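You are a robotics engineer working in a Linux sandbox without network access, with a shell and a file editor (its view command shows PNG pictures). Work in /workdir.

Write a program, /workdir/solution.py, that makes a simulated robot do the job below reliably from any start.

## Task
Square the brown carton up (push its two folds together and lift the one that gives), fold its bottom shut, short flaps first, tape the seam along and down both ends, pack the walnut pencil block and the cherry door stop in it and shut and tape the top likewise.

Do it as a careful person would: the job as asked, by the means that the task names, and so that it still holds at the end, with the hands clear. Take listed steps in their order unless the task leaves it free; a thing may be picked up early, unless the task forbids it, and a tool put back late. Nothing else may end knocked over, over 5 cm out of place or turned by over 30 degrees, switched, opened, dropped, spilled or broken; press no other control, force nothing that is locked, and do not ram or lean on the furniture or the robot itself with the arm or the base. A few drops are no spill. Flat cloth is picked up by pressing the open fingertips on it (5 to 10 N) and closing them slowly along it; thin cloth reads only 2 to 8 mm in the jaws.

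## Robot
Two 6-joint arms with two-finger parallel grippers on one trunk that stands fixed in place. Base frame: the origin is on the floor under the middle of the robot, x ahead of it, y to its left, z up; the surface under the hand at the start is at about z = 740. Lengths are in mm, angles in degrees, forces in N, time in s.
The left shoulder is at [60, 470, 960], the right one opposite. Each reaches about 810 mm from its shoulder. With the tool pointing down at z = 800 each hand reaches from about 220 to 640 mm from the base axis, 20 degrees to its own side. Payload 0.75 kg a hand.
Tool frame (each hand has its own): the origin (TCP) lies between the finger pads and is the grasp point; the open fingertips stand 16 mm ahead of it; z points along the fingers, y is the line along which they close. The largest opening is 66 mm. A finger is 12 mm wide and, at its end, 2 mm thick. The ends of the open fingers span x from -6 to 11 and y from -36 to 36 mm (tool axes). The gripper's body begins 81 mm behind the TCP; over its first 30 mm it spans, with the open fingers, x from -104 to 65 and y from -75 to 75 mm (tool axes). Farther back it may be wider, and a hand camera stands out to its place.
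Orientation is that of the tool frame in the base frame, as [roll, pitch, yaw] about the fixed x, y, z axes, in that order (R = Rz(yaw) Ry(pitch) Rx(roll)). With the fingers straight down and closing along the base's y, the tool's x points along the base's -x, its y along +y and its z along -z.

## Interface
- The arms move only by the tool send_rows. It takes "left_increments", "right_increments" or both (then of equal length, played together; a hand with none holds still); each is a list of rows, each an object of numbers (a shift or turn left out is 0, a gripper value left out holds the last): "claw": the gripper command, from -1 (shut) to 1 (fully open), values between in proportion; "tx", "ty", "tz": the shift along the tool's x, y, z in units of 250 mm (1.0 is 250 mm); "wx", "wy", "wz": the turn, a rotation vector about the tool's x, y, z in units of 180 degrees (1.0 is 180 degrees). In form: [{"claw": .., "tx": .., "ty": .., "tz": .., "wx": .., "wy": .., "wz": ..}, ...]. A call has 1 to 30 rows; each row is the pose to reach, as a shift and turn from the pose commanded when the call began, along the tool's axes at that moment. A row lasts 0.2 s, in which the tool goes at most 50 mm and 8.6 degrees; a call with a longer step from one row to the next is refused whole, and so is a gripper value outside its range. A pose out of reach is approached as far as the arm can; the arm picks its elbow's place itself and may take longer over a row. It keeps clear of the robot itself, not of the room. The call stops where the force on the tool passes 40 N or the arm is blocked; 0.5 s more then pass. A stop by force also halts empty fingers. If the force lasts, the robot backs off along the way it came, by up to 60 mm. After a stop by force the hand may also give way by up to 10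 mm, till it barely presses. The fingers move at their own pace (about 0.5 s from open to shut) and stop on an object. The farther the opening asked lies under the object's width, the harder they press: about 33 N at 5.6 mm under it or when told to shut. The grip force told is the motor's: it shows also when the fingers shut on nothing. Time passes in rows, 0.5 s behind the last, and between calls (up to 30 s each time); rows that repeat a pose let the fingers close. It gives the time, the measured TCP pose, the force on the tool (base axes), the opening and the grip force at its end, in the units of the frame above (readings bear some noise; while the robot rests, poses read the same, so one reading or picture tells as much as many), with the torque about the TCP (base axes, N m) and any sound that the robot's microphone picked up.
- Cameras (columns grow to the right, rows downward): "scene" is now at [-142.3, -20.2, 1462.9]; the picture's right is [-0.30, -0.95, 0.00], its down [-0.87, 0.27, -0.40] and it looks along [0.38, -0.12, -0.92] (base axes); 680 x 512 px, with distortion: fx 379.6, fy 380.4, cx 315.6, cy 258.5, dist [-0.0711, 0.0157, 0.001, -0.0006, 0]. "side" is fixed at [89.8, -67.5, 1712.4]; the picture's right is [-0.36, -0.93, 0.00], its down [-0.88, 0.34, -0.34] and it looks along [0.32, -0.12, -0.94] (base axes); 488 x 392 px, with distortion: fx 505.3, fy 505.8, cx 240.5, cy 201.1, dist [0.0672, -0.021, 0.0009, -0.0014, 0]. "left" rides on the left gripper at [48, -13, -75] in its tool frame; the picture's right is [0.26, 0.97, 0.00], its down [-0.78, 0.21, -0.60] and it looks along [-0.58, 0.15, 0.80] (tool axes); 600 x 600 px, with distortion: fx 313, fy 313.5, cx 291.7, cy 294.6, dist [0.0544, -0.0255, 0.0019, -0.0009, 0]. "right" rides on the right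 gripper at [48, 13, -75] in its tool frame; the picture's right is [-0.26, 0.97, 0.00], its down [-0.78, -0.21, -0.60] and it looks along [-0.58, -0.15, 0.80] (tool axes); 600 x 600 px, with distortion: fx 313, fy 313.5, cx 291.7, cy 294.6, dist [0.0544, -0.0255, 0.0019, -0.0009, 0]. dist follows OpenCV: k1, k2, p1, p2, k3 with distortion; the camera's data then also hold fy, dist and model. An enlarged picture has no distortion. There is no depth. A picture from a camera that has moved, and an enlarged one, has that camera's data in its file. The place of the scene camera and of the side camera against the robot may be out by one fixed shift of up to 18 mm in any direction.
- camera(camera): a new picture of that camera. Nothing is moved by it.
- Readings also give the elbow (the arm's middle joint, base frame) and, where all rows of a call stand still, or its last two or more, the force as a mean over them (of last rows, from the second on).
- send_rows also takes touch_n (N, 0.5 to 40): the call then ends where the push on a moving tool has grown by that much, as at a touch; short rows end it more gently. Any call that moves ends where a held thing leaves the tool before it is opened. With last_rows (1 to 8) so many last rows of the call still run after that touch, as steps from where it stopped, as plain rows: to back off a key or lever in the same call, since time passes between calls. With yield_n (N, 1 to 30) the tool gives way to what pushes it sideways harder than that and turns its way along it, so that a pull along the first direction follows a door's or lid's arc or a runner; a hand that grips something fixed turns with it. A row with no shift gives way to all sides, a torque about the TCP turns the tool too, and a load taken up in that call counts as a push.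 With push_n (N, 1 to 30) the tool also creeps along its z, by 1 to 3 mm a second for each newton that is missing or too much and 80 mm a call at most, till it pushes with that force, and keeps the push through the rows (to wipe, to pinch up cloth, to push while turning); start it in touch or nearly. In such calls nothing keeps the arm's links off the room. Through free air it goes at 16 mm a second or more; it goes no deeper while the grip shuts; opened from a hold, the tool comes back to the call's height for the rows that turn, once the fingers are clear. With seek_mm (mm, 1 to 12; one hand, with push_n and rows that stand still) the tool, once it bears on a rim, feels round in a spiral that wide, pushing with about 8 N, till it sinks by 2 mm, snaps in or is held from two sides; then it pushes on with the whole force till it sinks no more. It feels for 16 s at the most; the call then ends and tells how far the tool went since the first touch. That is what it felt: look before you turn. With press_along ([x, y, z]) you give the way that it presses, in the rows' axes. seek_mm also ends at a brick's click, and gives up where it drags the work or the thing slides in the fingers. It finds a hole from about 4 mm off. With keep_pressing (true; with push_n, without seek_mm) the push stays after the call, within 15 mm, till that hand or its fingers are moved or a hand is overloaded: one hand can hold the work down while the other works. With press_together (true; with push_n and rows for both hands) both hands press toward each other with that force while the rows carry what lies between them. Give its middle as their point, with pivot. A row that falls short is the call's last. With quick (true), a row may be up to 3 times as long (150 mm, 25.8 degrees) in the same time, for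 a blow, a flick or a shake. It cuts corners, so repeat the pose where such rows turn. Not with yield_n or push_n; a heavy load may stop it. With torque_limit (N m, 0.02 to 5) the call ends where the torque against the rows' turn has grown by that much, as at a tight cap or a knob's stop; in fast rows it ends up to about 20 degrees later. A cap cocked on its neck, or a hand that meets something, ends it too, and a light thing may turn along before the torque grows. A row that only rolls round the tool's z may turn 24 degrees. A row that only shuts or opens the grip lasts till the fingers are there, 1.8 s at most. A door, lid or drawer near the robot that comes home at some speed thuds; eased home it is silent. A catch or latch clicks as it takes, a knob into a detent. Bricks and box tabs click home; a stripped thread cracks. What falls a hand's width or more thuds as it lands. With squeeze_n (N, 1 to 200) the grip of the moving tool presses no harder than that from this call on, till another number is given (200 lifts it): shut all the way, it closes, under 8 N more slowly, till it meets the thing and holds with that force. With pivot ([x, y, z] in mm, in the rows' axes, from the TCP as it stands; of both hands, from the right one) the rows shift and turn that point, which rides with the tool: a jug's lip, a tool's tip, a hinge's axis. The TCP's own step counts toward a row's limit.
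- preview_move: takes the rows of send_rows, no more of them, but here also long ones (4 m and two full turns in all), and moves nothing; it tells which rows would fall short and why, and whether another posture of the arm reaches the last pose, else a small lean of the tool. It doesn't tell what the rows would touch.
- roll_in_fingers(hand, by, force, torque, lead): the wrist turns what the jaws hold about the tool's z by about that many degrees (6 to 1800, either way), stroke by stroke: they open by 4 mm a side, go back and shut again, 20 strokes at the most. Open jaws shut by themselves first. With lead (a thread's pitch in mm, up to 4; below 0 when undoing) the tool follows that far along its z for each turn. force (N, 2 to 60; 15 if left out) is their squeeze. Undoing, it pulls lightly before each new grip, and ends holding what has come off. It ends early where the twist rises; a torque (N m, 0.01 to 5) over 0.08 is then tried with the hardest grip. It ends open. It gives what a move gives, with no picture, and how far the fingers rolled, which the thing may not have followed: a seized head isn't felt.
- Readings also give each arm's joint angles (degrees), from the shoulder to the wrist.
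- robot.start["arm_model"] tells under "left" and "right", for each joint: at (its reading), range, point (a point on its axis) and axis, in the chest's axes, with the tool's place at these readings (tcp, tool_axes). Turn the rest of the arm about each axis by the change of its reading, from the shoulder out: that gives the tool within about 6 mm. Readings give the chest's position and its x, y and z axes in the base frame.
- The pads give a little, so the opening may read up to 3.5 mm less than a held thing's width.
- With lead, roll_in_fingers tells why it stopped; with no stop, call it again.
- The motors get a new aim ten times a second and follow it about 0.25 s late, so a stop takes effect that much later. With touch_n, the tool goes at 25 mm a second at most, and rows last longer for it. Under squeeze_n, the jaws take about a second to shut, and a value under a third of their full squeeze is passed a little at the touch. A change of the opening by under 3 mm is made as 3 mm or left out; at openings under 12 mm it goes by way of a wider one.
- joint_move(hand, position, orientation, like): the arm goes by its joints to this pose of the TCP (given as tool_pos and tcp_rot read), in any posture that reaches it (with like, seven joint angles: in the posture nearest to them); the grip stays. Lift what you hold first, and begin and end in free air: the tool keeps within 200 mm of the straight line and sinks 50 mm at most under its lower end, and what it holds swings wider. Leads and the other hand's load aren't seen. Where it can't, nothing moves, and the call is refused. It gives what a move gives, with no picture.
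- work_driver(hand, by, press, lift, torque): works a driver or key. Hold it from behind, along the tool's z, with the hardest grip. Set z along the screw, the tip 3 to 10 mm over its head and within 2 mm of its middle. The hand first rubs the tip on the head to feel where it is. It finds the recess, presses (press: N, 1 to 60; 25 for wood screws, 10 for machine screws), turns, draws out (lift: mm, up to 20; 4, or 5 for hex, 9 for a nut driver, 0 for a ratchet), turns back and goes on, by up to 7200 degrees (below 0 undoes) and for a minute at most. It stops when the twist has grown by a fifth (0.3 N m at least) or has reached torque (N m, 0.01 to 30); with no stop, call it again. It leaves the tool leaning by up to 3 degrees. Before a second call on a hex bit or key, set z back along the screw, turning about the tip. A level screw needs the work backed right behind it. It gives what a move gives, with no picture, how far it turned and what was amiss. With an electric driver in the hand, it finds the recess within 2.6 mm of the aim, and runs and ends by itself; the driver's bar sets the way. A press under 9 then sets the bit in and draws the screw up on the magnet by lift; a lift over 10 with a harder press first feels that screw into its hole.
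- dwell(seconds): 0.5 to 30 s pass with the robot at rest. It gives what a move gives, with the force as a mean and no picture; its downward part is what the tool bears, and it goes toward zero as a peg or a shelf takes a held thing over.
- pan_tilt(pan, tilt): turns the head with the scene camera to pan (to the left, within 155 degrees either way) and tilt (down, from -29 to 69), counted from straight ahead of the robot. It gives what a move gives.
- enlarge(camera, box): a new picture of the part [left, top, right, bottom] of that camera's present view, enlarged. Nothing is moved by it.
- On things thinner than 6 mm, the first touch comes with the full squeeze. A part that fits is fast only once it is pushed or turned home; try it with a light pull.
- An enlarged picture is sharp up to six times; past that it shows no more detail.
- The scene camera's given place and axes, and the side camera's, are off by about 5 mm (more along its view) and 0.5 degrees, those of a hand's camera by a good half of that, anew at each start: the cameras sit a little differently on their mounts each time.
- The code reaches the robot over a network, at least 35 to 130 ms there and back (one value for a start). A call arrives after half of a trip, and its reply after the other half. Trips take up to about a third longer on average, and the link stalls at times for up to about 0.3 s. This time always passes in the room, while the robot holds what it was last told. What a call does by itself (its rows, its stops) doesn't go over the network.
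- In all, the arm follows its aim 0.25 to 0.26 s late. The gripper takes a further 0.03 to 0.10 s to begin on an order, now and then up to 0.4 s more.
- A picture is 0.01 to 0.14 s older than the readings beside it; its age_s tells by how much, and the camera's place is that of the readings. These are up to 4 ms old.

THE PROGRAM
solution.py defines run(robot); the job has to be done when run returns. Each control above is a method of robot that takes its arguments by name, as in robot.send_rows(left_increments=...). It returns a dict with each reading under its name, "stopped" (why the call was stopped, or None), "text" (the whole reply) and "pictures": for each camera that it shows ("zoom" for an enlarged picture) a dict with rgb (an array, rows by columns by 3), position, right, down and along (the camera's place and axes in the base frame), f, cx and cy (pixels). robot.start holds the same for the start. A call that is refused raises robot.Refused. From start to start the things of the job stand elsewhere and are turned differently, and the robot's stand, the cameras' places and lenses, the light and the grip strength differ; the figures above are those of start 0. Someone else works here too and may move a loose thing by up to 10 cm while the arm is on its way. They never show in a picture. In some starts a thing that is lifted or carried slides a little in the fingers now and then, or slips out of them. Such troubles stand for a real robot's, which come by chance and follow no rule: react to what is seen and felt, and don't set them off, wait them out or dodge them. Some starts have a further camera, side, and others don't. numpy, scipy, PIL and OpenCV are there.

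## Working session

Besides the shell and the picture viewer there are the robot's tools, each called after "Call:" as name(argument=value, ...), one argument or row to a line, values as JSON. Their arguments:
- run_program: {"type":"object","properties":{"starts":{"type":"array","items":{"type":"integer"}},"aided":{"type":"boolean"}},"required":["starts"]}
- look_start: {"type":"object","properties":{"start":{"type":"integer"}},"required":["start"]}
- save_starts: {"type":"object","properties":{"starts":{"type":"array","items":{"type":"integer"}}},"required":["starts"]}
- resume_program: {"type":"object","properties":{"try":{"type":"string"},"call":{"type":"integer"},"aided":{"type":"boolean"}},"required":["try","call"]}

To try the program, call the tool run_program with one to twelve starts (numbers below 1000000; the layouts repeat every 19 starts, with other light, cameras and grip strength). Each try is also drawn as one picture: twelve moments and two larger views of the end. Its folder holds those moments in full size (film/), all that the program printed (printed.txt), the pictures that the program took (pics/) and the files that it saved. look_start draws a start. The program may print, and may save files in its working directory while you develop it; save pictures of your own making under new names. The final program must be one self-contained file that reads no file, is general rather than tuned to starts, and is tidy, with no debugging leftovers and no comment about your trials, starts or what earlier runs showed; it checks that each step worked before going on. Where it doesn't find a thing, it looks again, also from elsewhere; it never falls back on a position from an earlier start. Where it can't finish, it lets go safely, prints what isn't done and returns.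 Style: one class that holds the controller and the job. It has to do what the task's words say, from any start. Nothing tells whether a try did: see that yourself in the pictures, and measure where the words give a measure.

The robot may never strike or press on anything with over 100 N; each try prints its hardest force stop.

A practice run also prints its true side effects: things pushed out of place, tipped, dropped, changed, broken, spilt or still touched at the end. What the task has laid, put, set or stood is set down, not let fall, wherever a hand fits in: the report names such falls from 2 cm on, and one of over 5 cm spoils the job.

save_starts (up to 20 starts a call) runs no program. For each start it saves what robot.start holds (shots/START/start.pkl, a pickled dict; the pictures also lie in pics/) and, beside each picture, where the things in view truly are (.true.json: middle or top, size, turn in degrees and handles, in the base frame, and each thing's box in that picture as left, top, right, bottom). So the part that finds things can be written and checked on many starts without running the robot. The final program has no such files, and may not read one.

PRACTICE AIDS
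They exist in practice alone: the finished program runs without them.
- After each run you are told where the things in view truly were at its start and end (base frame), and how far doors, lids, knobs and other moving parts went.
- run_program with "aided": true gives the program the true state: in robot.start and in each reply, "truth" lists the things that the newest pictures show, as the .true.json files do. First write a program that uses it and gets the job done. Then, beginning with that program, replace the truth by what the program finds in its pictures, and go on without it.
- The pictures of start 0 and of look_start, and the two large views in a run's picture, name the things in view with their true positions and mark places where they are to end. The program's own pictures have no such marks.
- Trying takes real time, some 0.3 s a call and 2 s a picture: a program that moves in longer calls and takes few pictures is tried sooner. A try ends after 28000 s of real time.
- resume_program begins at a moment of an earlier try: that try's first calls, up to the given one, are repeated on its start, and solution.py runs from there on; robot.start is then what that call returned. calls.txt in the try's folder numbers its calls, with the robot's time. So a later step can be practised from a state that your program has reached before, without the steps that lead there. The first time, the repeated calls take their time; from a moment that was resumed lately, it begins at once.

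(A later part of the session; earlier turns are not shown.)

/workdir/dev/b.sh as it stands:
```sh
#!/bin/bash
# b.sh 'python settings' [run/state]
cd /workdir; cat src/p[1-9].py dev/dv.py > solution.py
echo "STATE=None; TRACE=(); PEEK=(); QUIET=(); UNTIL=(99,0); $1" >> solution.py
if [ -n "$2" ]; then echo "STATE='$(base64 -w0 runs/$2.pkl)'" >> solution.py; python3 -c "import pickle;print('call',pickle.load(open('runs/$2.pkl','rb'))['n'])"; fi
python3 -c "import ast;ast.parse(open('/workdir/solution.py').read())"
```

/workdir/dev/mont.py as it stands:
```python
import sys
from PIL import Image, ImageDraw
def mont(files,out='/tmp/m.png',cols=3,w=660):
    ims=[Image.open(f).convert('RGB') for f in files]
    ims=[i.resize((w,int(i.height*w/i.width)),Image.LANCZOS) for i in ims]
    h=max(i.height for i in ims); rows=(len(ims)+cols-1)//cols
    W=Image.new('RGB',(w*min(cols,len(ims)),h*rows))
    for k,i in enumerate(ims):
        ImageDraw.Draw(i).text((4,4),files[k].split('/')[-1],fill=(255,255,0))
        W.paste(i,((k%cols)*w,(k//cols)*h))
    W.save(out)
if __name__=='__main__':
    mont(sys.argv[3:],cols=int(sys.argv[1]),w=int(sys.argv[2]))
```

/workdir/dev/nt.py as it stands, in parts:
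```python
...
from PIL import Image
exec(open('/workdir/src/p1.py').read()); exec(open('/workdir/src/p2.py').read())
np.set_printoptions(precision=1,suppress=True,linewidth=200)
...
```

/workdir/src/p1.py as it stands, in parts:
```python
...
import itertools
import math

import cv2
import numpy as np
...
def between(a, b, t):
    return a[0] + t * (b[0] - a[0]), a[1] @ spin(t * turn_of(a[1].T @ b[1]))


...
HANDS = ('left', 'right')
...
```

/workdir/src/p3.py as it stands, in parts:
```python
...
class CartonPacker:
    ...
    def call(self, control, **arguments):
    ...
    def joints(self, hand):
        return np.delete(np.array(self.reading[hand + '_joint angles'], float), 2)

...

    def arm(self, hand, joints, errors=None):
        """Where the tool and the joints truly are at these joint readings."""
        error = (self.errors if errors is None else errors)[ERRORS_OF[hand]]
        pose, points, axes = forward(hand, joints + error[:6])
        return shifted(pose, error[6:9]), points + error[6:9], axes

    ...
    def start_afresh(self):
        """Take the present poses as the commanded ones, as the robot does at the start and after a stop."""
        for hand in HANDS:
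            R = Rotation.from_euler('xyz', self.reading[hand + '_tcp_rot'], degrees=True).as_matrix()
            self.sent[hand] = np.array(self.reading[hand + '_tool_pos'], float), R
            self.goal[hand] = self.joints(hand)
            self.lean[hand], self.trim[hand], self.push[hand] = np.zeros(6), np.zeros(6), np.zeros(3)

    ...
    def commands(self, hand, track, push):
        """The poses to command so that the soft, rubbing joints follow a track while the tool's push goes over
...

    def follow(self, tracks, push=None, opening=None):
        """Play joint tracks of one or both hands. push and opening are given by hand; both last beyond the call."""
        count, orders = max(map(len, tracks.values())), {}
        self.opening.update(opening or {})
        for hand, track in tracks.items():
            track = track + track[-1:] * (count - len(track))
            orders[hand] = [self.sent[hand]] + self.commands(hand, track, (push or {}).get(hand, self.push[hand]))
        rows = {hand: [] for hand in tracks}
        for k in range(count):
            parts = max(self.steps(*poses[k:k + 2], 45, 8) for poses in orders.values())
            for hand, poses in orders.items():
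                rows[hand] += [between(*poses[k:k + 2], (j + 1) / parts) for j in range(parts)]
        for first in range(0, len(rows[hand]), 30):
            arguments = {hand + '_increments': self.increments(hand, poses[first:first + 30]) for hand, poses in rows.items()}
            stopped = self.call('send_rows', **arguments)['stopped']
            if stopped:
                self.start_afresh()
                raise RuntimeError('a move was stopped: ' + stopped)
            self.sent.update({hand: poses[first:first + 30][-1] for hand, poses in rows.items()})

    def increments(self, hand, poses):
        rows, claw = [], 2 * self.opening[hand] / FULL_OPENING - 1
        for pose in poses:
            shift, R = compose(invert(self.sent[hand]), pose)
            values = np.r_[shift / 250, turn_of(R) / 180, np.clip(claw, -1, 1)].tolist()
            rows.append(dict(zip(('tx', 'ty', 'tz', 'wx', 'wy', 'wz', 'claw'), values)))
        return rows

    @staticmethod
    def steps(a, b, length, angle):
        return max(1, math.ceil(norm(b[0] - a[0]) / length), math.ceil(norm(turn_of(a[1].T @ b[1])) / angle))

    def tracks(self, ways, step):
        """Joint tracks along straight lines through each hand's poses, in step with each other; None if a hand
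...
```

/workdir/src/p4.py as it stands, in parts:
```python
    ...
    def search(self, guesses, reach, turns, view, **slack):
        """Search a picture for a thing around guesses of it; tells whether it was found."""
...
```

Call:
resume_program(
  try="060_start10",
  call=114,
  aided=true,
)

```text
start 10: the program ran to its end; ended at 371 s after 69 calls; force stops 0; side effects: order right is still touched; order back is still touched; order left is still touched; picture: runs/061_start10/film.png
truly, at the start (base frame, mm): brown carton middle [396.0, -148.0, 742.0], turned -96.0 degrees; walnut pencil block middle [483.0, 112.0, 759.0], turned 60.0 degrees; brown carton inside top [351.0, -143.0, 818.0], turned -96.0 degrees; cherry door stop middle [347.0, 109.0, 757.0], turned 14.0 degrees; brown carton back wall middle [381.0, -297.0, 751.0], turned to 178.0 degrees (shut 90.0, open 0.0); brown carton left wall middle [399.0, -118.0, 748.0], turned to 2.0 degrees (shut 90.0, open 0.0); brown carton left bottom flap middle [314.0, -109.0, 748.0], turned to 0.0 degrees (shut 90.0, open 0.0); brown carton back bottom flap middle [293.0, -288.0, 751.0], turned to 0.0 degrees (shut 90.0, open 0.0); brown carton front bottom flap middle [307.0, -139.0, 742.0], turned to 0.0 degrees (shut 90.0, open 0.0); brown carton back top flap middle [469.0, -306.0, 751.0], turned to 0.0 degrees (shut 90.0, open 0.0); brown carton left top flap middle [483.0, -126.0, 748.0], turned to 0.0 degrees (shut 90.0, open 0.0); brown carton front top flap middle [484.0, -156.0, 742.0], turned to 0.0 degrees (shut 90.0, open 0.0); carton leaflet middle [714.0, -190.0, 873.0], turned -99.0 degrees; red tape gun middle [428.0, -499.0, 769.0], turned -1.0 degrees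; blue buffing cloth middle [601.0, 355.0, 758.0], its own corners [[492.0, 326.0, 741.0], [600.0, 352.0, 741.0], [721.0, 422.0, 741.0], [624.0, 291.0, 741.0]], 26% lying open
truly, at the end (base frame, mm): brown carton middle [381.0, -161.0, 742.0], turned -93.0 degrees; walnut pencil block middle [483.0, 112.0, 759.0], turned 60.0 degrees; brown carton inside top [337.0, -158.0, 818.0], turned -93.0 degrees; cherry door stop middle [347.0, 109.0, 757.0], turned 14.0 degrees; brown carton left wall middle [387.0, -58.0, 819.0], turned to 87.1 degrees (shut 90.0, open 0.0); brown carton right wall middle [376.0, -271.0, 819.0], turned to 87.1 degrees (shut 90.0, open 0.0); brown carton left top flap middle [472.0, -62.0, 819.0], turned to 0.0 degrees (shut 90.0, open 0.0); brown carton left bottom flap middle [302.0, -53.0, 819.0], turned to 0.0 degrees (shut 90.0, open 0.0); brown carton back wall middle [381.0, -168.0, 895.0], turned to 92.9 degrees (shut 90.0, open 0.0); brown carton right bottom flap middle [291.0, -266.0, 818.0], turned to -0.0 degrees (shut 90.0, open 0.0); brown carton right top flap middle [460.0, -276.0, 818.0], turned to -0.0 degrees (shut 90.0, open 0.0); brown carton back bottom flap middle [292.0, -163.0, 895.0], turned to 0.0 degrees (shut 90.0, open 0.0); brown carton back top flap middle [470.0, -173.0, 895.0], turned to 0.0 degrees (shut 90.0, open 0.0); brown carton front top flap middle [470.0, -165.0, 743.0], turned to 1.3 degrees (shut 90.0, open 0.0); brown carton front bottom flap middle [293.0, -156.0, 742.0], turned to 0.2 degrees (shut 90.0, open 0.0); red tape gun middle [428.0, -499.0, 769.0], turned -1.0 degrees
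truly, parts that move: brown carton back wall turns from 90 (shut) to 0 (open) degrees: 178 at the start, 91.8 to 178 on the way, 92.9 at the end; brown carton left wall turns from 90 (shut) to 0 (open) degrees: 2 at the start, 2 to 88.2 on the way, 87.1 at the end; brown carton left bottom flap turns from 90 (shut) to 0 (open) degrees: 0 at the start, 0 to 0 on the way, 0 at the end; brown carton back bottom flap turns from 90 (shut) to 0 (open) degrees: 0 at the start, 0 to 0 on the way, 0 at the end; brown carton front bottom flap turns from 90 (shut) to 0 (open) degrees: 0 at the start, 0 to 0.2 on the way, 0.2 at the end; brown carton back top flap turns from 90 (shut) to 0 (open) degrees: 0 at the start, 0 to 0 on the way, 0 at the end; brown carton left top flap turns from 90 (shut) to 0 (open) degrees: 0 at the start, 0 to 0 on the way, 0 at the end; brown carton front top flap turns from 90 (shut) to 0 (open) degrees: 0 at the start, 0 to 1.3 on the way, 1.3 at the end
== 4_0 pop_open call 114 t 271 cpu 1
  115 see carton 0.79 at [381,-230,746] yaw -92 bends [2,0,0,0,0,0,0,0,0] true [?,?,0,?,0,?,0,?,?] err [11,0,-1] [12,0,0]
  124 see carton 0.82 at [381,-231,746] yaw -92 bends [2,0,0,0,0,0,0,0,0] true [2,0,0,0,0,0,0,0,?] err [11,-1,-1] [10,-1,0]
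  137 see carton 0.58 at [392,-231,751] yaw -93 bends [5,0,0,0,0,0,0,0,0] true [2,0,0,0,0,0,0,0,?] err [19,-1,-15] [14,0,-5]
  149 see carton 0.84 at [388,-233,760] yaw -93 bends [13,0,0,0,0,0,0,0,0] true [13,0,0,0,0,0,0,0,?] err [12,0,-2] [11,0,-1]
== 4_1 square call 156 t 332 cpu 2
  157 see carton 0.83 at [387,-228,774] yaw -92 bends [24,0,0,0,0,0,0,0,0] true [24,0,0,0,0,0,0,0,?] err [12,0,-1] [10,0,0]
    160 lean_over:20 L[399,-52,744] o[1,-1,1] F[-3,3,1] w0 [24,0,0,0,0,0,0,0,?]
  164 see carton 0.82 at [387,-228,774] yaw -92 bends [24,0,0,0,0,0,0,0,0] true [24,0,0,0,0,0,0,0,?] err [12,0,-1] [10,0,0]
    166 lean_over:23 R[374,-421,804] o[0,2,0] F[0,-1,1] w23 [24,0,0,0,0,0,0,0,?]
    171 lean_over:25 R[376,-384,799] o[0,-1,1] F[0,-1,1] w24 [24,0,0,0,0,0,0,0,?]
    173 lean_over:28 L[399,-53,744] o[1,-2,1] F[-1,10,-1] w0 R[375,-370,824] o[-2,1,2] F[2,-6,3] w25 [35,0,0,0,0,0,0,0,?]
    175 lean_over:28 L[398,-53,743] o[0,-2,0] F[0,6,-1] w0 R[377,-336,862] o[-1,-1,0] F[0,-4,-2] w27 [55,0,0,0,0,0,0,0,?]
    177 lean_over:28 L[399,-53,743] o[0,-2,-1] F[1,4,-2] w0 R[381,-302,882] o[1,-2,1] F[0,-4,0] w28 [71,0,0,0,0,1,0,0,?]
    179 lean_over:28 L[397,-54,742] o[-1,-3,-1] F[1,5,-1] w0 R[384,-267,890] o[3,-4,2] F[-2,-6,0] w24 [88,0,0,0,0,1,0,0,0]
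    181 lean_over:29 R[384,-268,889] o[2,-5,1] F[-1,-2,6] w24 [88,0,0,0,0,1,0,0,0]
STOP 182 stopped in row 2 (right hand): the held thing left the tool; the commanded pose is now the measured one
    ~~~~~~~~~~~^^^^^^^^^^^^^^^^^^^^^^^^^^^^^^^^^^^^^^^^^^^^^^^^^^^^^^^^^^^^^^^^^^^^^^^^^^^^^^^^^^^^^^^^^^^^^^^^^^^^^^^^
  File "solution.py", line 1573, in follow
    super().follow(tracks,push,opening)
    ~~~~~~~~~~~~~~^^^^^^^^^^^^^^^^^^^^^
  File "solution.py", line 684, in follow
    raise RuntimeError('a move was stopped: ' + stopped)
RuntimeError: a move was stopped: stopped in row 2 (right hand): the held thing left the tool; the commanded pose is now the measured one

[87,0,0,0,0,1,0,0,0]
```

```bash
cd /workdir; R=runs/061_start10; ls $R | head -50; python3 dev/mont.py 3 640 $R/p0171.jpg $R/p0175.jpg $R/p0177.jpg $R/p0179.jpg $R/p0181.jpg $R/v0137s.jpg
```

```text
calls.txt
fail.jpg
film
film.png
p0160.jpg
p0166.jpg
p0171.jpg
p0173.jpg
p0175.jpg
p0177.jpg
p0179.jpg
p0181.jpg
pics
printed.txt
s_4_0.pkl
s_4_1.pkl
solution.py
v0115s.jpg
v0124s.jpg
v0137s.jpg
v0149s.jpg
v0157s.jpg
v0164s.jpg
```

View /tmp/m.png

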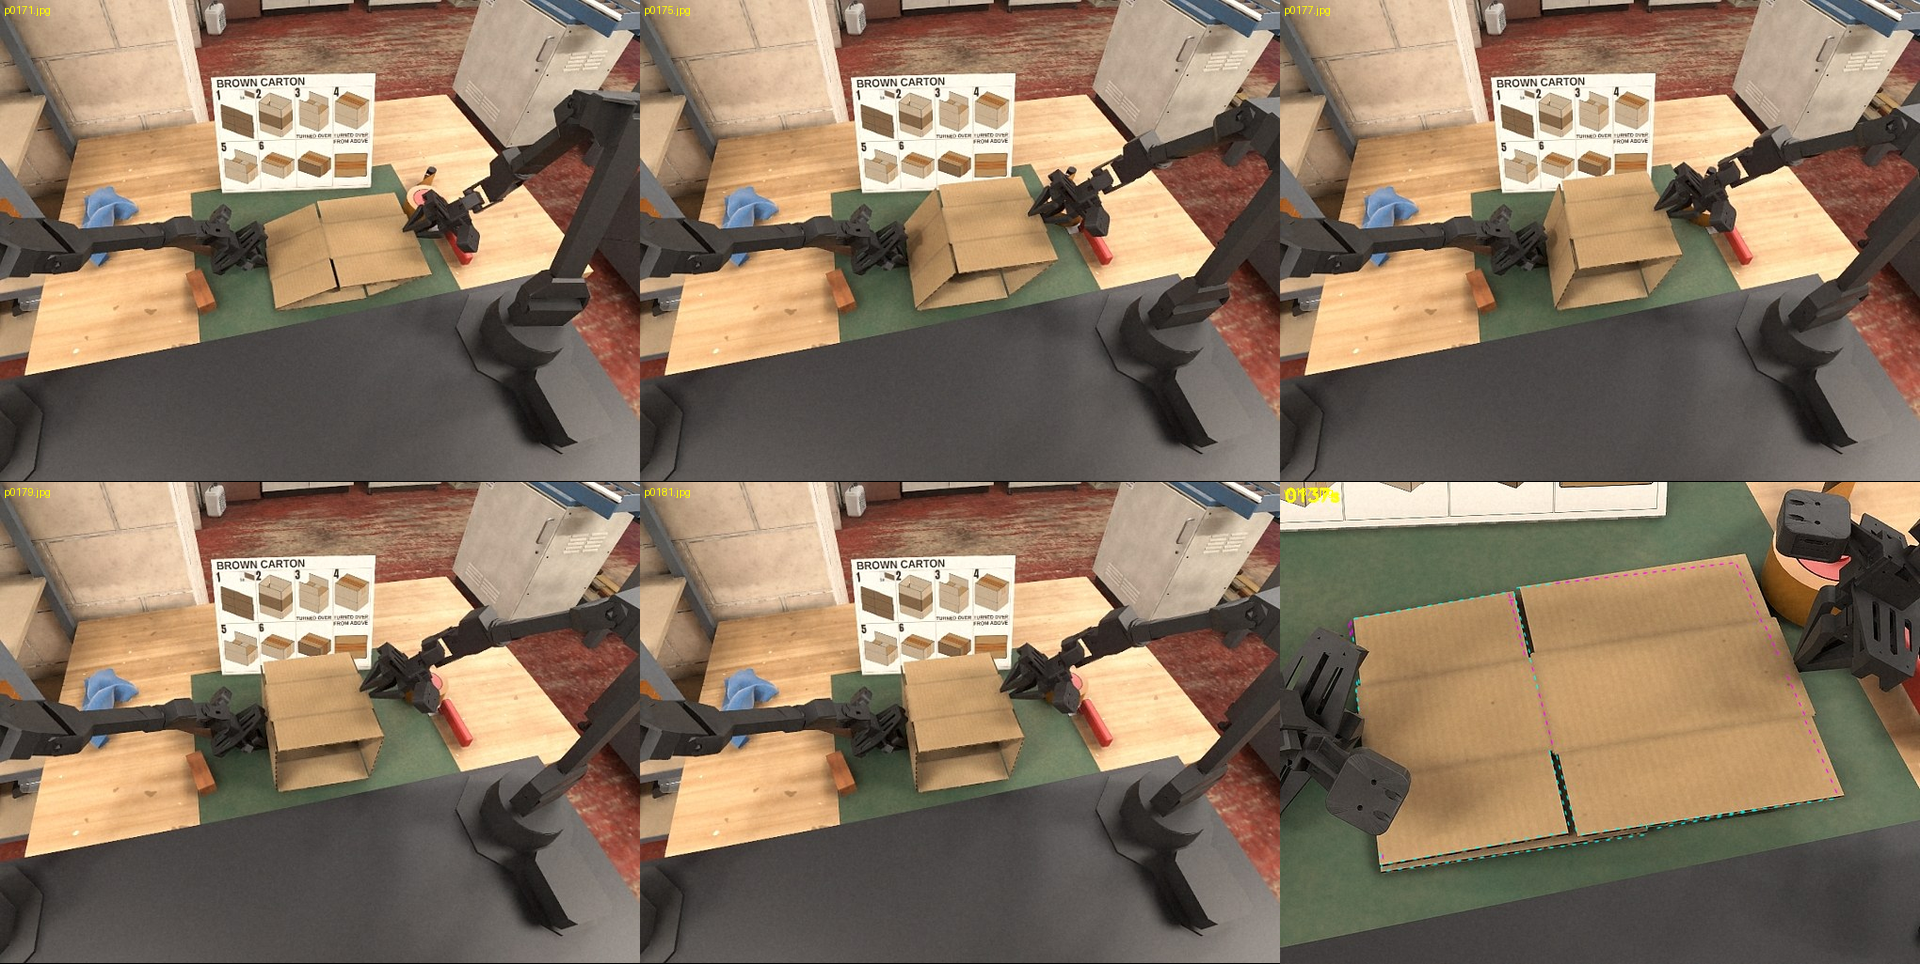

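```bash
cd /workdir; python3 - <<'E'
s=open('src/p3.py').read()
a=s.index("    def follow(self"); b=s.index("    def increments(")
s=s[:a]+'''    def follow(self, tracks, push=None, opening=None):
        """Play joint tracks of one or both hands. push and opening are given by hand; both last beyond the call."""
        count, push = max(map(len, tracks.values())), dict(self.push, **push or {})
        self.opening.update(opening or {})
        self.play({hand: self.commands(hand, track + track[-1:] * (count - len(track)), push[hand]) for hand, track in tracks.items()})

    def play(self, orders):
        """Command lists of poses, by hand, in rows that are short enough."""
        rows = [{hand: self.sent[hand] for hand in orders}]
        for poses in zip(*orders.values()):
            legs = {hand: (rows[-1][hand], pose) for hand, pose in zip(orders, poses)}
            parts = max(self.steps(*leg, 45, 8) for leg in legs.values())
            rows += [{hand: between(*leg, (k + 1) / parts) for hand, leg in legs.items()} for k in range(parts)]
        for first in range(1, len(rows), 30):
            batch = rows[first:first + 30]
            stopped = self.call('send_rows', **{hand + '_increments': self.increments(hand, [row[hand] for row in batch])
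                                                for hand in orders})['stopped']
            freed = re.search(r'row (\\d+) \\((\\w+) hand\\): the held thing left', stopped or '')
            if freed and self.opening[freed[2]]:  # open fingers were only wedged apart
                rest = {hand: [row.get(hand, self.sent[hand]) for row in rows[first + int(freed[1]) - 1:]] for hand in HANDS}
                self.sent = {hand: self.read_pose(hand) for hand in HANDS}
                return self.play(rest)
            if stopped:
                self.start_afresh()
                raise RuntimeError('a move was stopped: ' + stopped)
            self.sent.update(batch[-1])

'''+s[b:]
s=s.replace('''            R = Rotation.from_euler('xyz', self.reading[hand + '_tcp_rot'], degrees=True).as_matrix()
            self.sent[hand] = np.array(self.reading[hand + '_tool_pos'], float), R
            self.goal[hand] = self.joints(hand)
''','''            self.sent[hand], self.goal[hand] = self.read_pose(hand), self.joints(hand)
''')
s=s.replace('''    def arm(self, hand, joints, errors=None):''','''    def read_pose(self, hand):
        R = Rotation.from_euler('xyz', self.reading[hand + '_tcp_rot'], degrees=True).as_matrix()
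        return np.array(self.reading[hand + '_tool_pos'], float), R

    def arm(self, hand, joints, errors=None):''')
open('src/p3.py','w').write(s)
s=open('src/p1.py').read().replace("import math\n","import math\nimport re\n");open('src/p1.py','w').write(s)
E
dev/b.sh "TRACE=('square','stand_up'); PEEK=('lean_over','stand_up'); UNTIL=(6,0)" 061_start10/s_4_1; grep -n "" runs/061_start10/calls.txt | sed -n '150,160p'
```

```text
call 156
150:150 318.8 s send_rows
151:151 320.4 s send_rows
152:152 322.0 s send_rows
153:153 323.6 s send_rows
154:154 324.8 s send_rows
155:155 325.8 s send_rows
156:156 332.3 s send_rows
157:157 332.4 s enlarge
158:158 338.6 s send_rows
159:159 341.0 s send_rows
160:160 341.1 s camera
```

Call:
resume_program(
  try="061_start10",
  call=156,
  aided=true,
)

```text
start 10: the program ran to its end; ended at 416 s after 52 calls; force stops 0; side effects: none; picture: runs/062_start10/film.png
truly, at the start (base frame, mm): brown carton middle [396.0, -148.0, 742.0], turned -96.0 degrees; walnut pencil block middle [483.0, 112.0, 759.0], turned 60.0 degrees; brown carton inside top [351.0, -143.0, 818.0], turned -96.0 degrees; cherry door stop middle [347.0, 109.0, 757.0], turned 14.0 degrees; brown carton back wall middle [381.0, -297.0, 751.0], turned to 178.0 degrees (shut 90.0, open 0.0); brown carton left wall middle [399.0, -118.0, 748.0], turned to 2.0 degrees (shut 90.0, open 0.0); brown carton left bottom flap middle [314.0, -109.0, 748.0], turned to 0.0 degrees (shut 90.0, open 0.0); brown carton back bottom flap middle [293.0, -288.0, 751.0], turned to 0.0 degrees (shut 90.0, open 0.0); brown carton front bottom flap middle [307.0, -139.0, 742.0], turned to 0.0 degrees (shut 90.0, open 0.0); brown carton back top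 flap middle [469.0, -306.0, 751.0], turned to 0.0 degrees (shut 90.0, open 0.0); brown carton left top flap middle [483.0, -126.0, 748.0], turned to 0.0 degrees (shut 90.0, open 0.0); brown carton front top flap middle [484.0, -156.0, 742.0], turned to 0.0 degrees (shut 90.0, open 0.0); carton leaflet middle [714.0, -190.0, 873.0], turned -99.0 degrees; red tape gun middle [428.0, -499.0, 769.0], turned -1.0 degrees; blue buffing cloth middle [601.0, 355.0, 758.0], its own corners [[492.0, 326.0, 741.0], [600.0, 352.0, 741.0], [721.0, 422.0, 741.0], [624.0, 291.0, 741.0]], 26% lying open
truly, at the end (base frame, mm): brown carton middle [402.0, 20.0, 742.0], turned -96.0 degrees; walnut pencil block middle [492.0, 176.0, 759.0], turned 63.0 degrees; brown carton inside top [357.0, 25.0, 818.0], turned -96.0 degrees; cherry door stop middle [352.0, 152.0, 757.0], turned -5.0 degrees
truly, parts that move: brown carton back wall turns from 90 (shut) to 0 (open) degrees: 178 at the start, 91.8 to 178 on the way, 142.4 at the end; brown carton left wall turns from 90 (shut) to 0 (open) degrees: 2 at the start, 2 to 88.2 on the way, 37.6 at the end; brown carton left bottom flap turns from 90 (shut) to 0 (open) degrees: 0 at the start, 0 to 0.2 on the way, 0.2 at the end; brown carton back bottom flap turns from 90 (shut) to 0 (open) degrees: 0 at the start, 0 to 0 on the way, 0 at the end; brown carton front bottom flap turns from 90 (shut) to 0 (open) degrees: 0 at the start, 0 to 0.2 on the way, 0.2 at the end; brown carton back top flap turns from 90 (shut) to 0 (open) degrees: 0 at the start, 0 to 0 on the way, 0 at the end; brown carton left top flap turns from 90 (shut) to 0 (open) degrees: 0 at the start, 0 to 0 on the way, 0 at the end; brown carton front top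 flap turns from 90 (shut) to 0 (open) degrees: 0 at the start, 0 to 1.1 on the way, 1.1 at the end
 F[-3,3,1] w0 [24,0,0,0,0,0,0,0,0]
  165 see carton 0.82 at [387,-229,774] yaw -92 bends [24,0,0,0,0,0,0,0,0] true [24,0,0,0,0,0,0,0,0] err [11,0,0] [12,1,0]
    167 lean_over:23 R[374,-422,805] o[0,1,0] F[0,0,2] w23 [24,0,0,0,0,0,0,0,0]
    169 lean_over:25 R[376,-385,799] o[0,-2,0] F[0,-2,2] w24 [24,0,0,0,0,0,0,0,0]
    171 lean_over:28 L[399,-53,744] o[1,-2,1] F[-3,10,1] w0 R[375,-370,824] o[-2,1,2] F[0,-8,1] w25 [35,0,0,0,0,0,0,0,0]
    173 lean_over:28 L[399,-53,743] o[1,-2,0] F[-1,5,-1] w0 R[377,-335,862] o[-1,0,0] F[-1,-5,-1] w27 [55,0,0,0,0,0,0,0,0]
    175 lean_over:28 L[399,-52,742] o[1,-1,-1] F[-1,6,0] w0 R[381,-300,882] o[1,0,1] F[0,-4,-1] w27 [72,0,0,0,0,1,0,0,0]
    177 lean_over:28 L[399,-52,742] o[1,-1,-1] F[0,6,-1] w0 R[385,-267,890] o[3,-4,2] F[-2,-5,0] w24 [88,0,0,0,0,1,0,0,0]
    179 lean_over:29 R[384,-267,889] o[2,-4,1] F[-1,-3,6] w24 [88,0,0,0,0,1,0,0,0]
    181 lean_over:32 L[399,-51,741] o[1,0,-2] F[-1,2,0] w0 [88,0,0,0,0,1,0,0,0]
STOP 182 stopped in row 5 (right hand): the held thing left the tool; the commanded pose is now the measured one
    184 lean_over:32 L[401,-1,854] o[0,0,1] F[2,-4,-1] w0 [56,0,0,0,0,1,0,0,0]
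    187 lean_over:34 R[387,-177,841] o[1,-8,-6] F[-3,-3,3] w23 [43,0,0,0,0,1,0,0,0]
    189 lean_over:35 R[381,-283,906] o[0,-4,-2] F[3,0,-1] w23 [38,0,0,0,0,1,0,0,0]
    191 lean_over:36 R[378,-322,946] o[-1,-4,-2] F[0,1,-2] w23 [38,0,0,0,0,1,0,0,0]
  192 see carton 0.12 FAIL at [398,-119,812] yaw -94 bends [114,0,0,0,0,0,0,0,0] true [38,?,0,0,0,?,0,0,0] err [-1,-80,20] [7,-82,25]
  194 see carton 0.12 FAIL at [399,-120,812] yaw -94 bends [114,0,0,0,0,0,0,0,0] true [38,?,0,0,0,?,0,0,0] err [0,-80,20] [8,-82,25]
  198 see carton 0.12 FAIL at [397,-119,812] yaw -94 bends [114,0,0,0,0,0,0,0,0] true [38,0,?,0,?,?,?,0,?] err [-2,-80,21] [6,-81,25]
  200 see carton 0.12 FAIL at [397,-118,813] yaw -94 bends [113,0,0,0,0,0,0,0,0] true [38,0,?,0,?,?,?,0,?] err [-1,-79,21]
  203 see carton 0.12 FAIL at [397,-116,813] yaw -94 bends [112,0,0,0,0,0,0,0,0] true [?,?,?,?,?,?,?,?,?] err 
  205 see carton 0.13 FAIL at [398,-118,813] yaw -94 bends [113,0,0,0,0,0,0,0,0] true [?,?,?,?,?,?,?,?,?] err 
         ~~~~^^
  File "solution.py", line 1174, in square
    shear = self.find('carton', folds=12., shift=12.)['bends'][0]
            ~~~~~~~~~^^^^^^^^^^^^^^^^^^^^^^^^^^^^^^^^
  File "solution.py", line 949, in find
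    raise RuntimeError('the %s is not to be seen' % name)
RuntimeError: the carton is not to be seen

[?,?,?,?,?,?,?,?,?]
```

```bash
cd /workdir; grep -n "^def \|^class " dev/core.py; sed -n '/^def square/,/^def [a-z]*(d/p' dev/core.py | head -60; python3 dev/mont.py 3 640 runs/062_start10/p0181.jpg runs/062_start10/p0184.jpg runs/062_start10/p0187.jpg
```

```text
8:def unit(v):
10:def rpy2R(a): return Rot.from_euler('xyz',a,degrees=True).as_matrix()
11:def R2rpy(R): return Rot.from_matrix(R).as_euler('xyz',degrees=True)
12:def rot(axis,deg): return Rot.from_rotvec(unit(axis)*math.radians(deg)).as_matrix()
13:def frame(z,y=None,x=None):
26:class Count:
35:class Dev:
173:def ori(head,elev,roll=0):
176:def tcp(tip,R,off=(0,0,16)): return (np.array(tip,float)-R@np.array(off,float),R)
177:def camR(h):
181:def peek(d,h,target,R,dist,name,half=60,ray=(0.1,0,1)):
185:def claw(w): return float(np.clip(w/33-1,-1,1))
186:def floor(d,h,tip,R,off,z0=752,thr=2.5):
192:def Ry(a): c,s=math.cos(a),math.sin(a); return np.array([[c,0,s],[0,1,0],[-s,0,c]])
193:def Rz(a): c,s=math.cos(a),math.sin(a); return np.array([[c,-s,0],[s,c,0],[0,0,1]])
194:def Rx(a): c,s=math.cos(a),math.sin(a); return np.array([[1,0,0],[0,c,-s],[0,s,c]])
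198:def fk(h,q):
205:def ik(h,p,R,near=None,br=1):
215:def joints(r,h): return np.array(r[h+'_joint angles'])[[0,1,3,4,5,6]]
217:def give(h,p,R,F,near):
223:def margin(h,q): return min((q-LO).min(),(HI-q).min(),abs(q[4])-5)
224:def gunpose(d,prior):
233:class Gun:
246:def cframe(d):
249:def ang(d,n): return d.truth['brown carton '+n]['now']
250:def boxpts(x,y,z,n=(2,2,2)):
252:def hand_local(h,w):
259:def hand_pts(h,p,R,w): return hand_local(h,w)@R.T+p
260:def plate(P): return np.hypot(np.maximum(P[:,0]-185,0),np.maximum(P[:,2]-833,0)).min()
261:def box(d):
266:def look(d,X=None):
275:def turn(d,O,u,F,zend,xend,t0=0,gam=34,W=66,sgn=1):
296:def rate(h,poses,br):
301:def standup(d,end,goal,zfin):
324:def shortflaps(d,end,zh,tops):
342:def corners(d,rhos,z=885):
349:def boxes(h,w):
354:def cloud(B,step=12):
356:def gap(A,pa,Ra,B,pb,Rb):
364:def hands_gap(L,Rr,wl=0,wr=0): return gap(boxes('left',wl),*L,boxes('right',wr),*Rr)
365:def upright(d):
368:def longwall(d,O,w,side):
371:def pinch(d,h,X,u,g=25):
376:def shortpose(h,H,n,phi,r,gap=0,skew=0,elev=None):
380:def pinchfold(d,tops,zh=912.5):
395:def sides(d,zs=912.5):
401:def flapdirs(n,phi):
403:def pinchfold(d,h,H,n,top,gs=(0,10,-10,20,-20),off=0):
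414:def pushpose(H,n,phi,r,gap,R,W=0):
417:def hd(v): return math.degrees(math.atan2(v[1],v[0]))
418:def carry(d,h,S,key,goal,dyaw):
429:def pushpair(d,K,steps,r=((45,90),(58,48)),W=30,el=((45,100),(40,58)),start=0,skew=(0,0)):
440:def seam(d,z=916):
444:def arc(r,phi,half,th=3.4,z0=0):
446:def settle(d,h,goal,n=2,mask=(1,1,1),v=10):
452:def rep(d,tag):
455:def jgo(d,h,qb,n):
459:def takegun(d):
469:def gunat(d,X,al,trav):
472:def gunrep(d,tag,P,u,w):
475:def roller(d,P,u,w,tag=None):
480:def press(d,F,hands,n=4):
485:def turn2(d,goal,dpsi,z):
494:def inline(d):
503:def swivel(d,goal,dpsi,z,sq=8):
```

View /tmp/m.png

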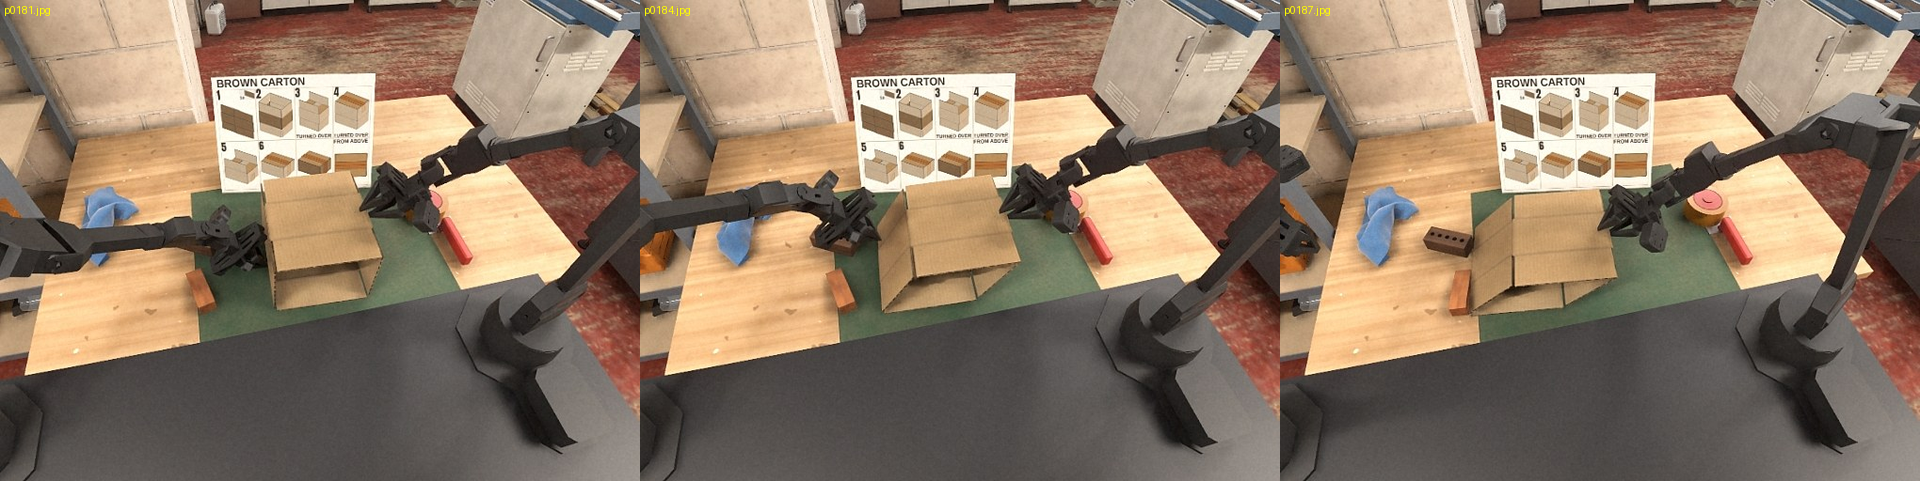

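```bash
cd /workdir; for i in 8 9 10 11 12 13 14 15 16 17; do echo "--- e$i $(wc -l < dev/e$i.py)"; grep -c "left wall" dev/e$i.py; done; grep -l "brown carton left wall turns" runs/*/* 2>/dev/null | head; for r in runs/01[0-9]* runs/02[0-2]*; do echo $r $(wc -l < $r/calls.txt) $(wc -l < $r/printed.txt) $(tail -n 1 $r/printed.txt | cut -c1-150); done
```

```text
--- e8 25
1
--- e9 30
0
--- e10 17
0
--- e11 54
1
--- e12 16
0
--- e13 17
1
--- e14 29
3
--- e15 7
0
--- e16 6
0
--- e17 4
0
runs/010_start14 32 28 2.0
runs/011_start14 46 40 2.0
runs/012_start15 26 18 t 28.3 C [467.0, -127.0, 742.0] -88.0 0 W [2, 2] B [0, 0, 0, 0] T [0, -999, 0, 0]
runs/013_start15 7 18 Refused: it found no way there; nothing moved
runs/014_start15 7 18 Refused: it found no way there; nothing moved
runs/015_start15 45 24 t 55.0 C [418.0, -37.0, 742.0] -95.0 0 W [2, 2] B [0, 0, 0, 0] T [0, -999, 0, 0]
runs/016_start15 38 12 24 20 z 3.8 21.6 gap 381 [1.5, 19.5, -0.1] [0.5, -18.8, -3.0] 8.4 1
runs/017_start15 57 26 t 89.1 C [428.0, -141.0, 742.0] -94.0 0 W [53, 53] B [0, 0, 0, 0] T [0, -999, 0, 0]
runs/018_start15 58 25 SAVED s 58
runs/019_start15 54 22 SAVED s 54
runs/020_start15 28 42 ['brown carton', 'walnut pencil block', 'brown carton inside', 'cherry door stop', 'brown carton left bottom flap', 'brown carton front bottom flap',
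runs/021_start15 41 18 ['walnut pencil block', 'cherry door stop', 'red tape gun']
runs/022_start15 25 24 RuntimeError: limit
```

```bash
cd /workdir; cat dev/e14.py; cat runs/018_start15/printed.txt | cut -c1-200; tail -n 28 runs/019_start15/solution.py | cut -c1-250; cat runs/019_start15/printed.txt | cut -c1-200
```

```text
def run(robot):
    d=Dev(robot); d.pic('scene'); L0,R0,u=d.v['L0'],d.v['R0'],d.v['u']; RR=R0[1]
    def Cp(th,r=150):
        a=math.radians(th); return R0[0]+(r*math.cos(a)-150)*u+(r*math.sin(a)-5)*UP
    d.go('right',*[Cp(t)+[0,0,6] for t in (55,45,35,25,15)],v=8); d.go('right',d.cmd['right'][0]+25*u,d.cmd['right'][0]+25*u+70*UP); d.walls('rel')
    P,u,hd=cframe(d); th0=ang(d,'left wall')
    R=ori(hd+180-28,45,-90); W=50; up=(2.5,W/2*np.sign(R[2,1]),16)
    def V(th,dz,back=0):
        a=math.radians(th); s=210+150*math.cos(a)-31-(min(35,35/math.tan(a)) if th<=90 else 35/math.tan(a))+back
        return tcp(P(s,8,749+147*math.sin(a)+dz),R,up)
    d.mv('right',V(th0,60,50),claw=claw(W)); d.go('right',V(th0,12,50),V(th0,12,10),v=10); d.show('',q=True); d.walls()
    d.go('right',*[V(t,12) for t in (35,45,55)],v=8); d.walls(55); d.zoom('scene',P(200,0,820),110,'a')
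    RL=ori(hd+10,48,-90); oL=(2.5,0,16)
    d.go('left',tcp(L0[0]+L0[1]@oL+[0,0,1],RL,oL))
    for t in (70,80,90):
        d.go('right',V(t,12),v=8); d.walls(t)
    d.show()
    for dz in (6,2,-2,-6,-10,-14):
        d.go('right',V(90,dz),v=8); print(dz,d.r['right_ft_force'],ang(d,'left wall'))
        if d.r['right_ft_force'][2]>7: break
    d.zoom('scene',P(200,0,820),110,'b'); d.save('v90')
    d.go('left',d.cmd['left'][0]-u*12+UP*8,d.cmd['left'][0]-u*80+UP*110,d.cmd['left'][0]-u*200+UP*160); d.walls('free')
    for t in (100,110,120,130,140):
        d.go('right',V(t,dz+min(6,(t-90)*.3)),v=8); d.walls(t)
        if ang(d,'left wall')<80: return
    d.show('',['right']); d.save('v140'); d.zoom('scene',P(100,0,820),110,'c')
    for t,e in ((125,8),(110,10),(95,14),(80,25)):
        d.go('right',V(t,dz+e,e),v=8); d.walls(t)
    d.go('right',d.cmd['right'][0]+u*40+UP*40); d.walls('rel'); d.note(d.robot.dwell(seconds=20)); d.pic('scene','d'); d.walls(); d.save('e')
 t 49.0 C [460.0, -72.0, 744.0] -98.0 1 W [8, 8] B [0, 0, 0, 0] T [0, 0, 0, 0]
 r t 51.7 p [ 419.1 -334.4  809. ] dp [-3.4 -1.8 -9.2] dR [-0.1  1.1 -0.2] F [2.5, 0.6, -3.1] w 0.0
20 t 51.7 C [457.0, -70.0, 742.0] -99.0 0 W [2, 2] B [0, 0, 0, 0] T [0, 0, 0, 0]
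 r t 53.3 p [ 417.3 -317.3  841. ] dp [ -6.8  -2.7 -12. ] dR [-0.1  1.8 -0.1] F [-0.2, -0.3, -2.2] w 0.0
35 t 53.3 C [457.0, -70.0, 742.0] -99.0 0 W [2, 2] B [0, 0, 0, 0] T [0, 0, 0, 0]
 r t 54.9 p [ 419.2 -290.7  868.8] dp [ -7.2  -2.5 -13.1] dR [-0.1  2.   0.1] F [-0.1, -0.6, -2.0] w 0.0
50 t 54.9 C [457.0, -70.0, 742.0] -99.0 0 W [2, 2] B [0, 0, 0, 0] T [0, 0, 0, 0]
 r t 56.5 p [ 421.7 -257.2  887.4] dp [ -7.5  -1.9 -15.5] dR [-0.4  2.1  0.2] F [-0.2, -0.5, -2.9] w 0.0
65 t 56.5 C [457.0, -70.0, 742.0] -99.0 0 W [2, 2] B [0, 0, 0, 0] T [0, 0, 0, 0]
rel t 58.3 C [457.0, -70.0, 742.0] -99.0 0 W [2, 2] B [0, 0, 0, 0] T [0, 0, 0, 0]
rel2 t 61.9 C [457.0, -70.0, 742.0] -99.0 0 W [2, 2] B [0, 0, 0, 0] T [0, 0, 0, 0]
STOP stopped in row 7 (right hand): the force on the tool passed its limit at 43 N (the reading
STOP stopped in row 30 (right hand): the arm was blocked; the commanded pose is now the measure
 r t 70.9 p [ 458.  -281.2  885.5] dp [0. 0. 0.] dR [0. 0. 0.] F [0.8, -1.0, 0.3] w 0.0
push90 t 70.9 C [491.0, -32.0, 779.0] -97.0 21 W [2, 2] B [0, 0, 0, 0] T [0, 0, 0, 0]
rel t 74.7 C [504.0, -4.0, 780.0] -102.0 22 W [2, 2] B [0, 0, 0, 0] T [0, 0, 0, 0]
 r t 81.8 p [ 457.1 -237.6  887. ] dp [ 19.1 -83.2  -3.6] dR [-0.2 -0.8 -5.6] F [-4.9, -19.4, 6.1] w 0.0
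push108 t 81.8 C [511.0, 6.0, 780.0] -102.0 21 W [2, 2] B [0, 0, 0, 0] T [0, 0, -1, 0]
rel t 88.2 C [483.0, -38.0, 742.0] -103.0 0 W [2, 2] B [-1, 0, 1, 0] T [-1, 0, 1, 0]
STOP stopped in row 6 (right hand): the force on the tool passed its limit at 50 N (the reading
 r t 98.5 p [ 430.4 -213.9  891.5] dp [ -7.6 -59.5   0.9] dR [-0.4 -0.4  0.1] F [-1.6, -1.2, 1.2] w 0.0
push108 t 98.5 C [483.0, -38.0, 742.0] -103.0 0 W [2, 2] B [-1, 0, 1, 0] T [-1, 0, 1, 0]
 t 114.1 C [483.0, -38.0, 742.0] -103.0 0 W [2, 2] B [-1, 0, 1, 0] T [-1, 0, 1, 0]
rel t 120.5 C [483.0, -38.0, 742.0] -103.0 0 W [2, 2] B [-1, 0, 1, 0] T [-1, 0, 1, 0]
SAVED s 58
    P,Rn,_,_=fk(h,q+np.degrees(J[:3].T@np.asarray(F,float)/1000/KQ))
    return P,Rn
def run(robot):
    d=Dev(robot); d.note(d.robot.camera(camera='scene')); d.walls()
    off=(2.5,0,16)
    def tip(h):
        p,R=d.pose(h); return p+R@np.array(off)
    A=tip('left'); C=tip('right'); u=C-A; u[2]=0; L=np.linalg.norm(u); u=unit(u)
    RR=d.pose('right')[1]; RL=d.pose('left')[1]; q={h:joints(d.r,h) for h in d.cmd}
    W=lambda:d.truth['brown carton left wall']['now']
    def Cp(th):
        a=math.radians(th); p=A+(L-360+2+210+150*math.cos(a))*u; p[2]=749+150*math.sin(a); return p
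    for th,F in ((20,18),(35,11),(50,5),(62,2)):
        d.go2(give('left',*tcp([A[0],A[1],743],RL,off),F*u,q['left']),give('right',*tcp(Cp(th)+[0,0,6],RR,off),-F*u,q['right']),v=8); print(tip('left')-A,tip('right')-Cp(th),d.r['right_ft_force']); d.walls(th)
        if W()<th-15: return
    d.save('s62')
    def Wp(th):
        a=math.radians(th); return Cp(th)+(-math.cos(a)*u-math.sin(a)*UP)*15+(math.sin(a)*u-math.cos(a)*UP)*4+[0,0,8]
    d.go('right',*[tcp(Wp(t)+8*u,RR,off) for t in np.linspace(60,15,8)],v=8); d.walls('rel')
    for th,hold in ((90,0),(108,0),(108,15)):
        t0=W()
        if t0<15: return
        d.go('right',tcp(Wp(t0-12)+15*u,RR,off),v=20)
        d.go('right',*[tcp(Wp(t),RR,off) for t in np.linspace(t0,th,6)],v=8); d.show('',['right']); d.walls('push%d'%th)
        if hold: d.note(d.robot.dwell(seconds=hold)); d.walls()
        d.go('right',*[tcp(Wp(t)+8*u,RR,off) for t in np.linspace(th,30,8)],v=8); d.walls('rel')
    d.zoom('scene',A+100*u+50*UP,130,'e'); d.save('s')
STATE='gASV3gEAAAAAAAB9lCiMAW6USySMA2NtZJR9lCiMBXJpZ2h0lIwWbnVtcHkuX2NvcmUubXVsdGlhcnJheZSMDF9yZWNvbnN0cnVjdJSTlIwFbnVtcHmUjAduZGFycmF5lJOUSwCFlEMBYpSHlFKUKEsBSwOFlGgIjAVkdHlwZZSTlIwCZjiUiYiHlFKUKEsDjAE8lE5OTkr/////Sv////9LAHSUYolDGFO1oQ5f63lAej9ujuv
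 t 49.0 C [460.0, -72.0, 744.0] -98.0 1 W [8, 8] B [0, 0, 0, 0] T [0, 0, 0, 0]
[-0.1 -1.6 -1.1] [-2.4  2.4  1.3] [0.1, -12.1, 0.1]
20 t 50.7 C [458.0, -73.0, 743.0] -99.0 1 W [23, 23] B [0, 0, 0, 0] T [0, 0, 0, 0]
[-1.9  0.1 -3.3] [-8.2  3.5 -2.4] [-1.2, -6.7, -0.1]
35 t 52.3 C [455.0, -72.0, 742.0] -100.0 0 W [35, 35] B [0, 0, 0, 0] T [0, 0, 0, 0]
[-2.1  0.4 -3.5] [-6.5 -1.7 -6.5] [-0.2, -5.2, -1.0]
50 t 54.1 C [455.0, -72.0, 742.0] -100.0 0 W [48, 48] B [0, 0, 0, 0] T [0, 0, 0, 0]
[-2.1  0.8 -3.6] [-4.5 -5.4 -6.3] [0.0, -3.4, -0.2]
62 t 55.5 C [456.0, -72.0, 742.0] -99.0 0 W [59, 59] B [0, 0, 0, 0] T [0, 0, 0, 0]
SAVED s62 41
rel t 59.5 C [458.0, -72.0, 742.0] -98.0 0 W [16, 16] B [0, 0, 0, 0] T [0, 0, 0, 0]
 r t 66.7 p [ 429.7 -224.1  891.1] dp [ -4.7 -28.  -12.8] dR [-0.1  0.7  0. ] F [-2.1, -3.0, 2.0] w 0.0
push90 t 66.7 C [458.0, -69.0, 746.0] -100.0 2 W [72, 72] B [0, 0, 0, 0] T [0, 0, 0, 0]
rel t 71.7 C [460.0, -68.0, 742.0] -99.0 0 W [23, 23] B [0, 0, 0, 0] T [0, 0, 0, 0]
 r t 79.1 p [ 428.  -203.3  889.5] dp [-10.  -48.9  -9.1] dR [0.2 0.  0.8] F [-1.3, -1.6, 0.1] w 0.0
push108 t 79.1 C [460.0, -68.0, 742.0] -99.0 0 W [23, 23] B [0, 0, 0, 0] T [0, 0, 0, 0]
rel t 85.5 C [460.0, -68.0, 742.0] -99.0 0 W [23, 23] B [0, 0, 0, 0] T [0, 0, 0, 0]
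 r t 93.3 p [ 428.9 -203.4  889.9] dp [ -9.1 -49.   -8.7] dR [0.2 0.  0.8] F [-2.6, -1.5, 1.0] w 0.0
push108 t 93.3 C [460.0, -68.0, 742.0] -99.0 0 W [23, 23] B [0, 0, 0, 0] T [0, 0, 0, 0]
 t 108.9 C [460.0, -68.0, 742.0] -99.0 0 W [23, 23] B [0, 0, 0, 0] T [0, 0, 0, 0]
rel t 115.3 C [460.0, -68.0, 742.0] -99.0 0 W [23, 23] B [0, 0, 0, 0] T [0, 0, 0, 0]
SAVED s 54
```

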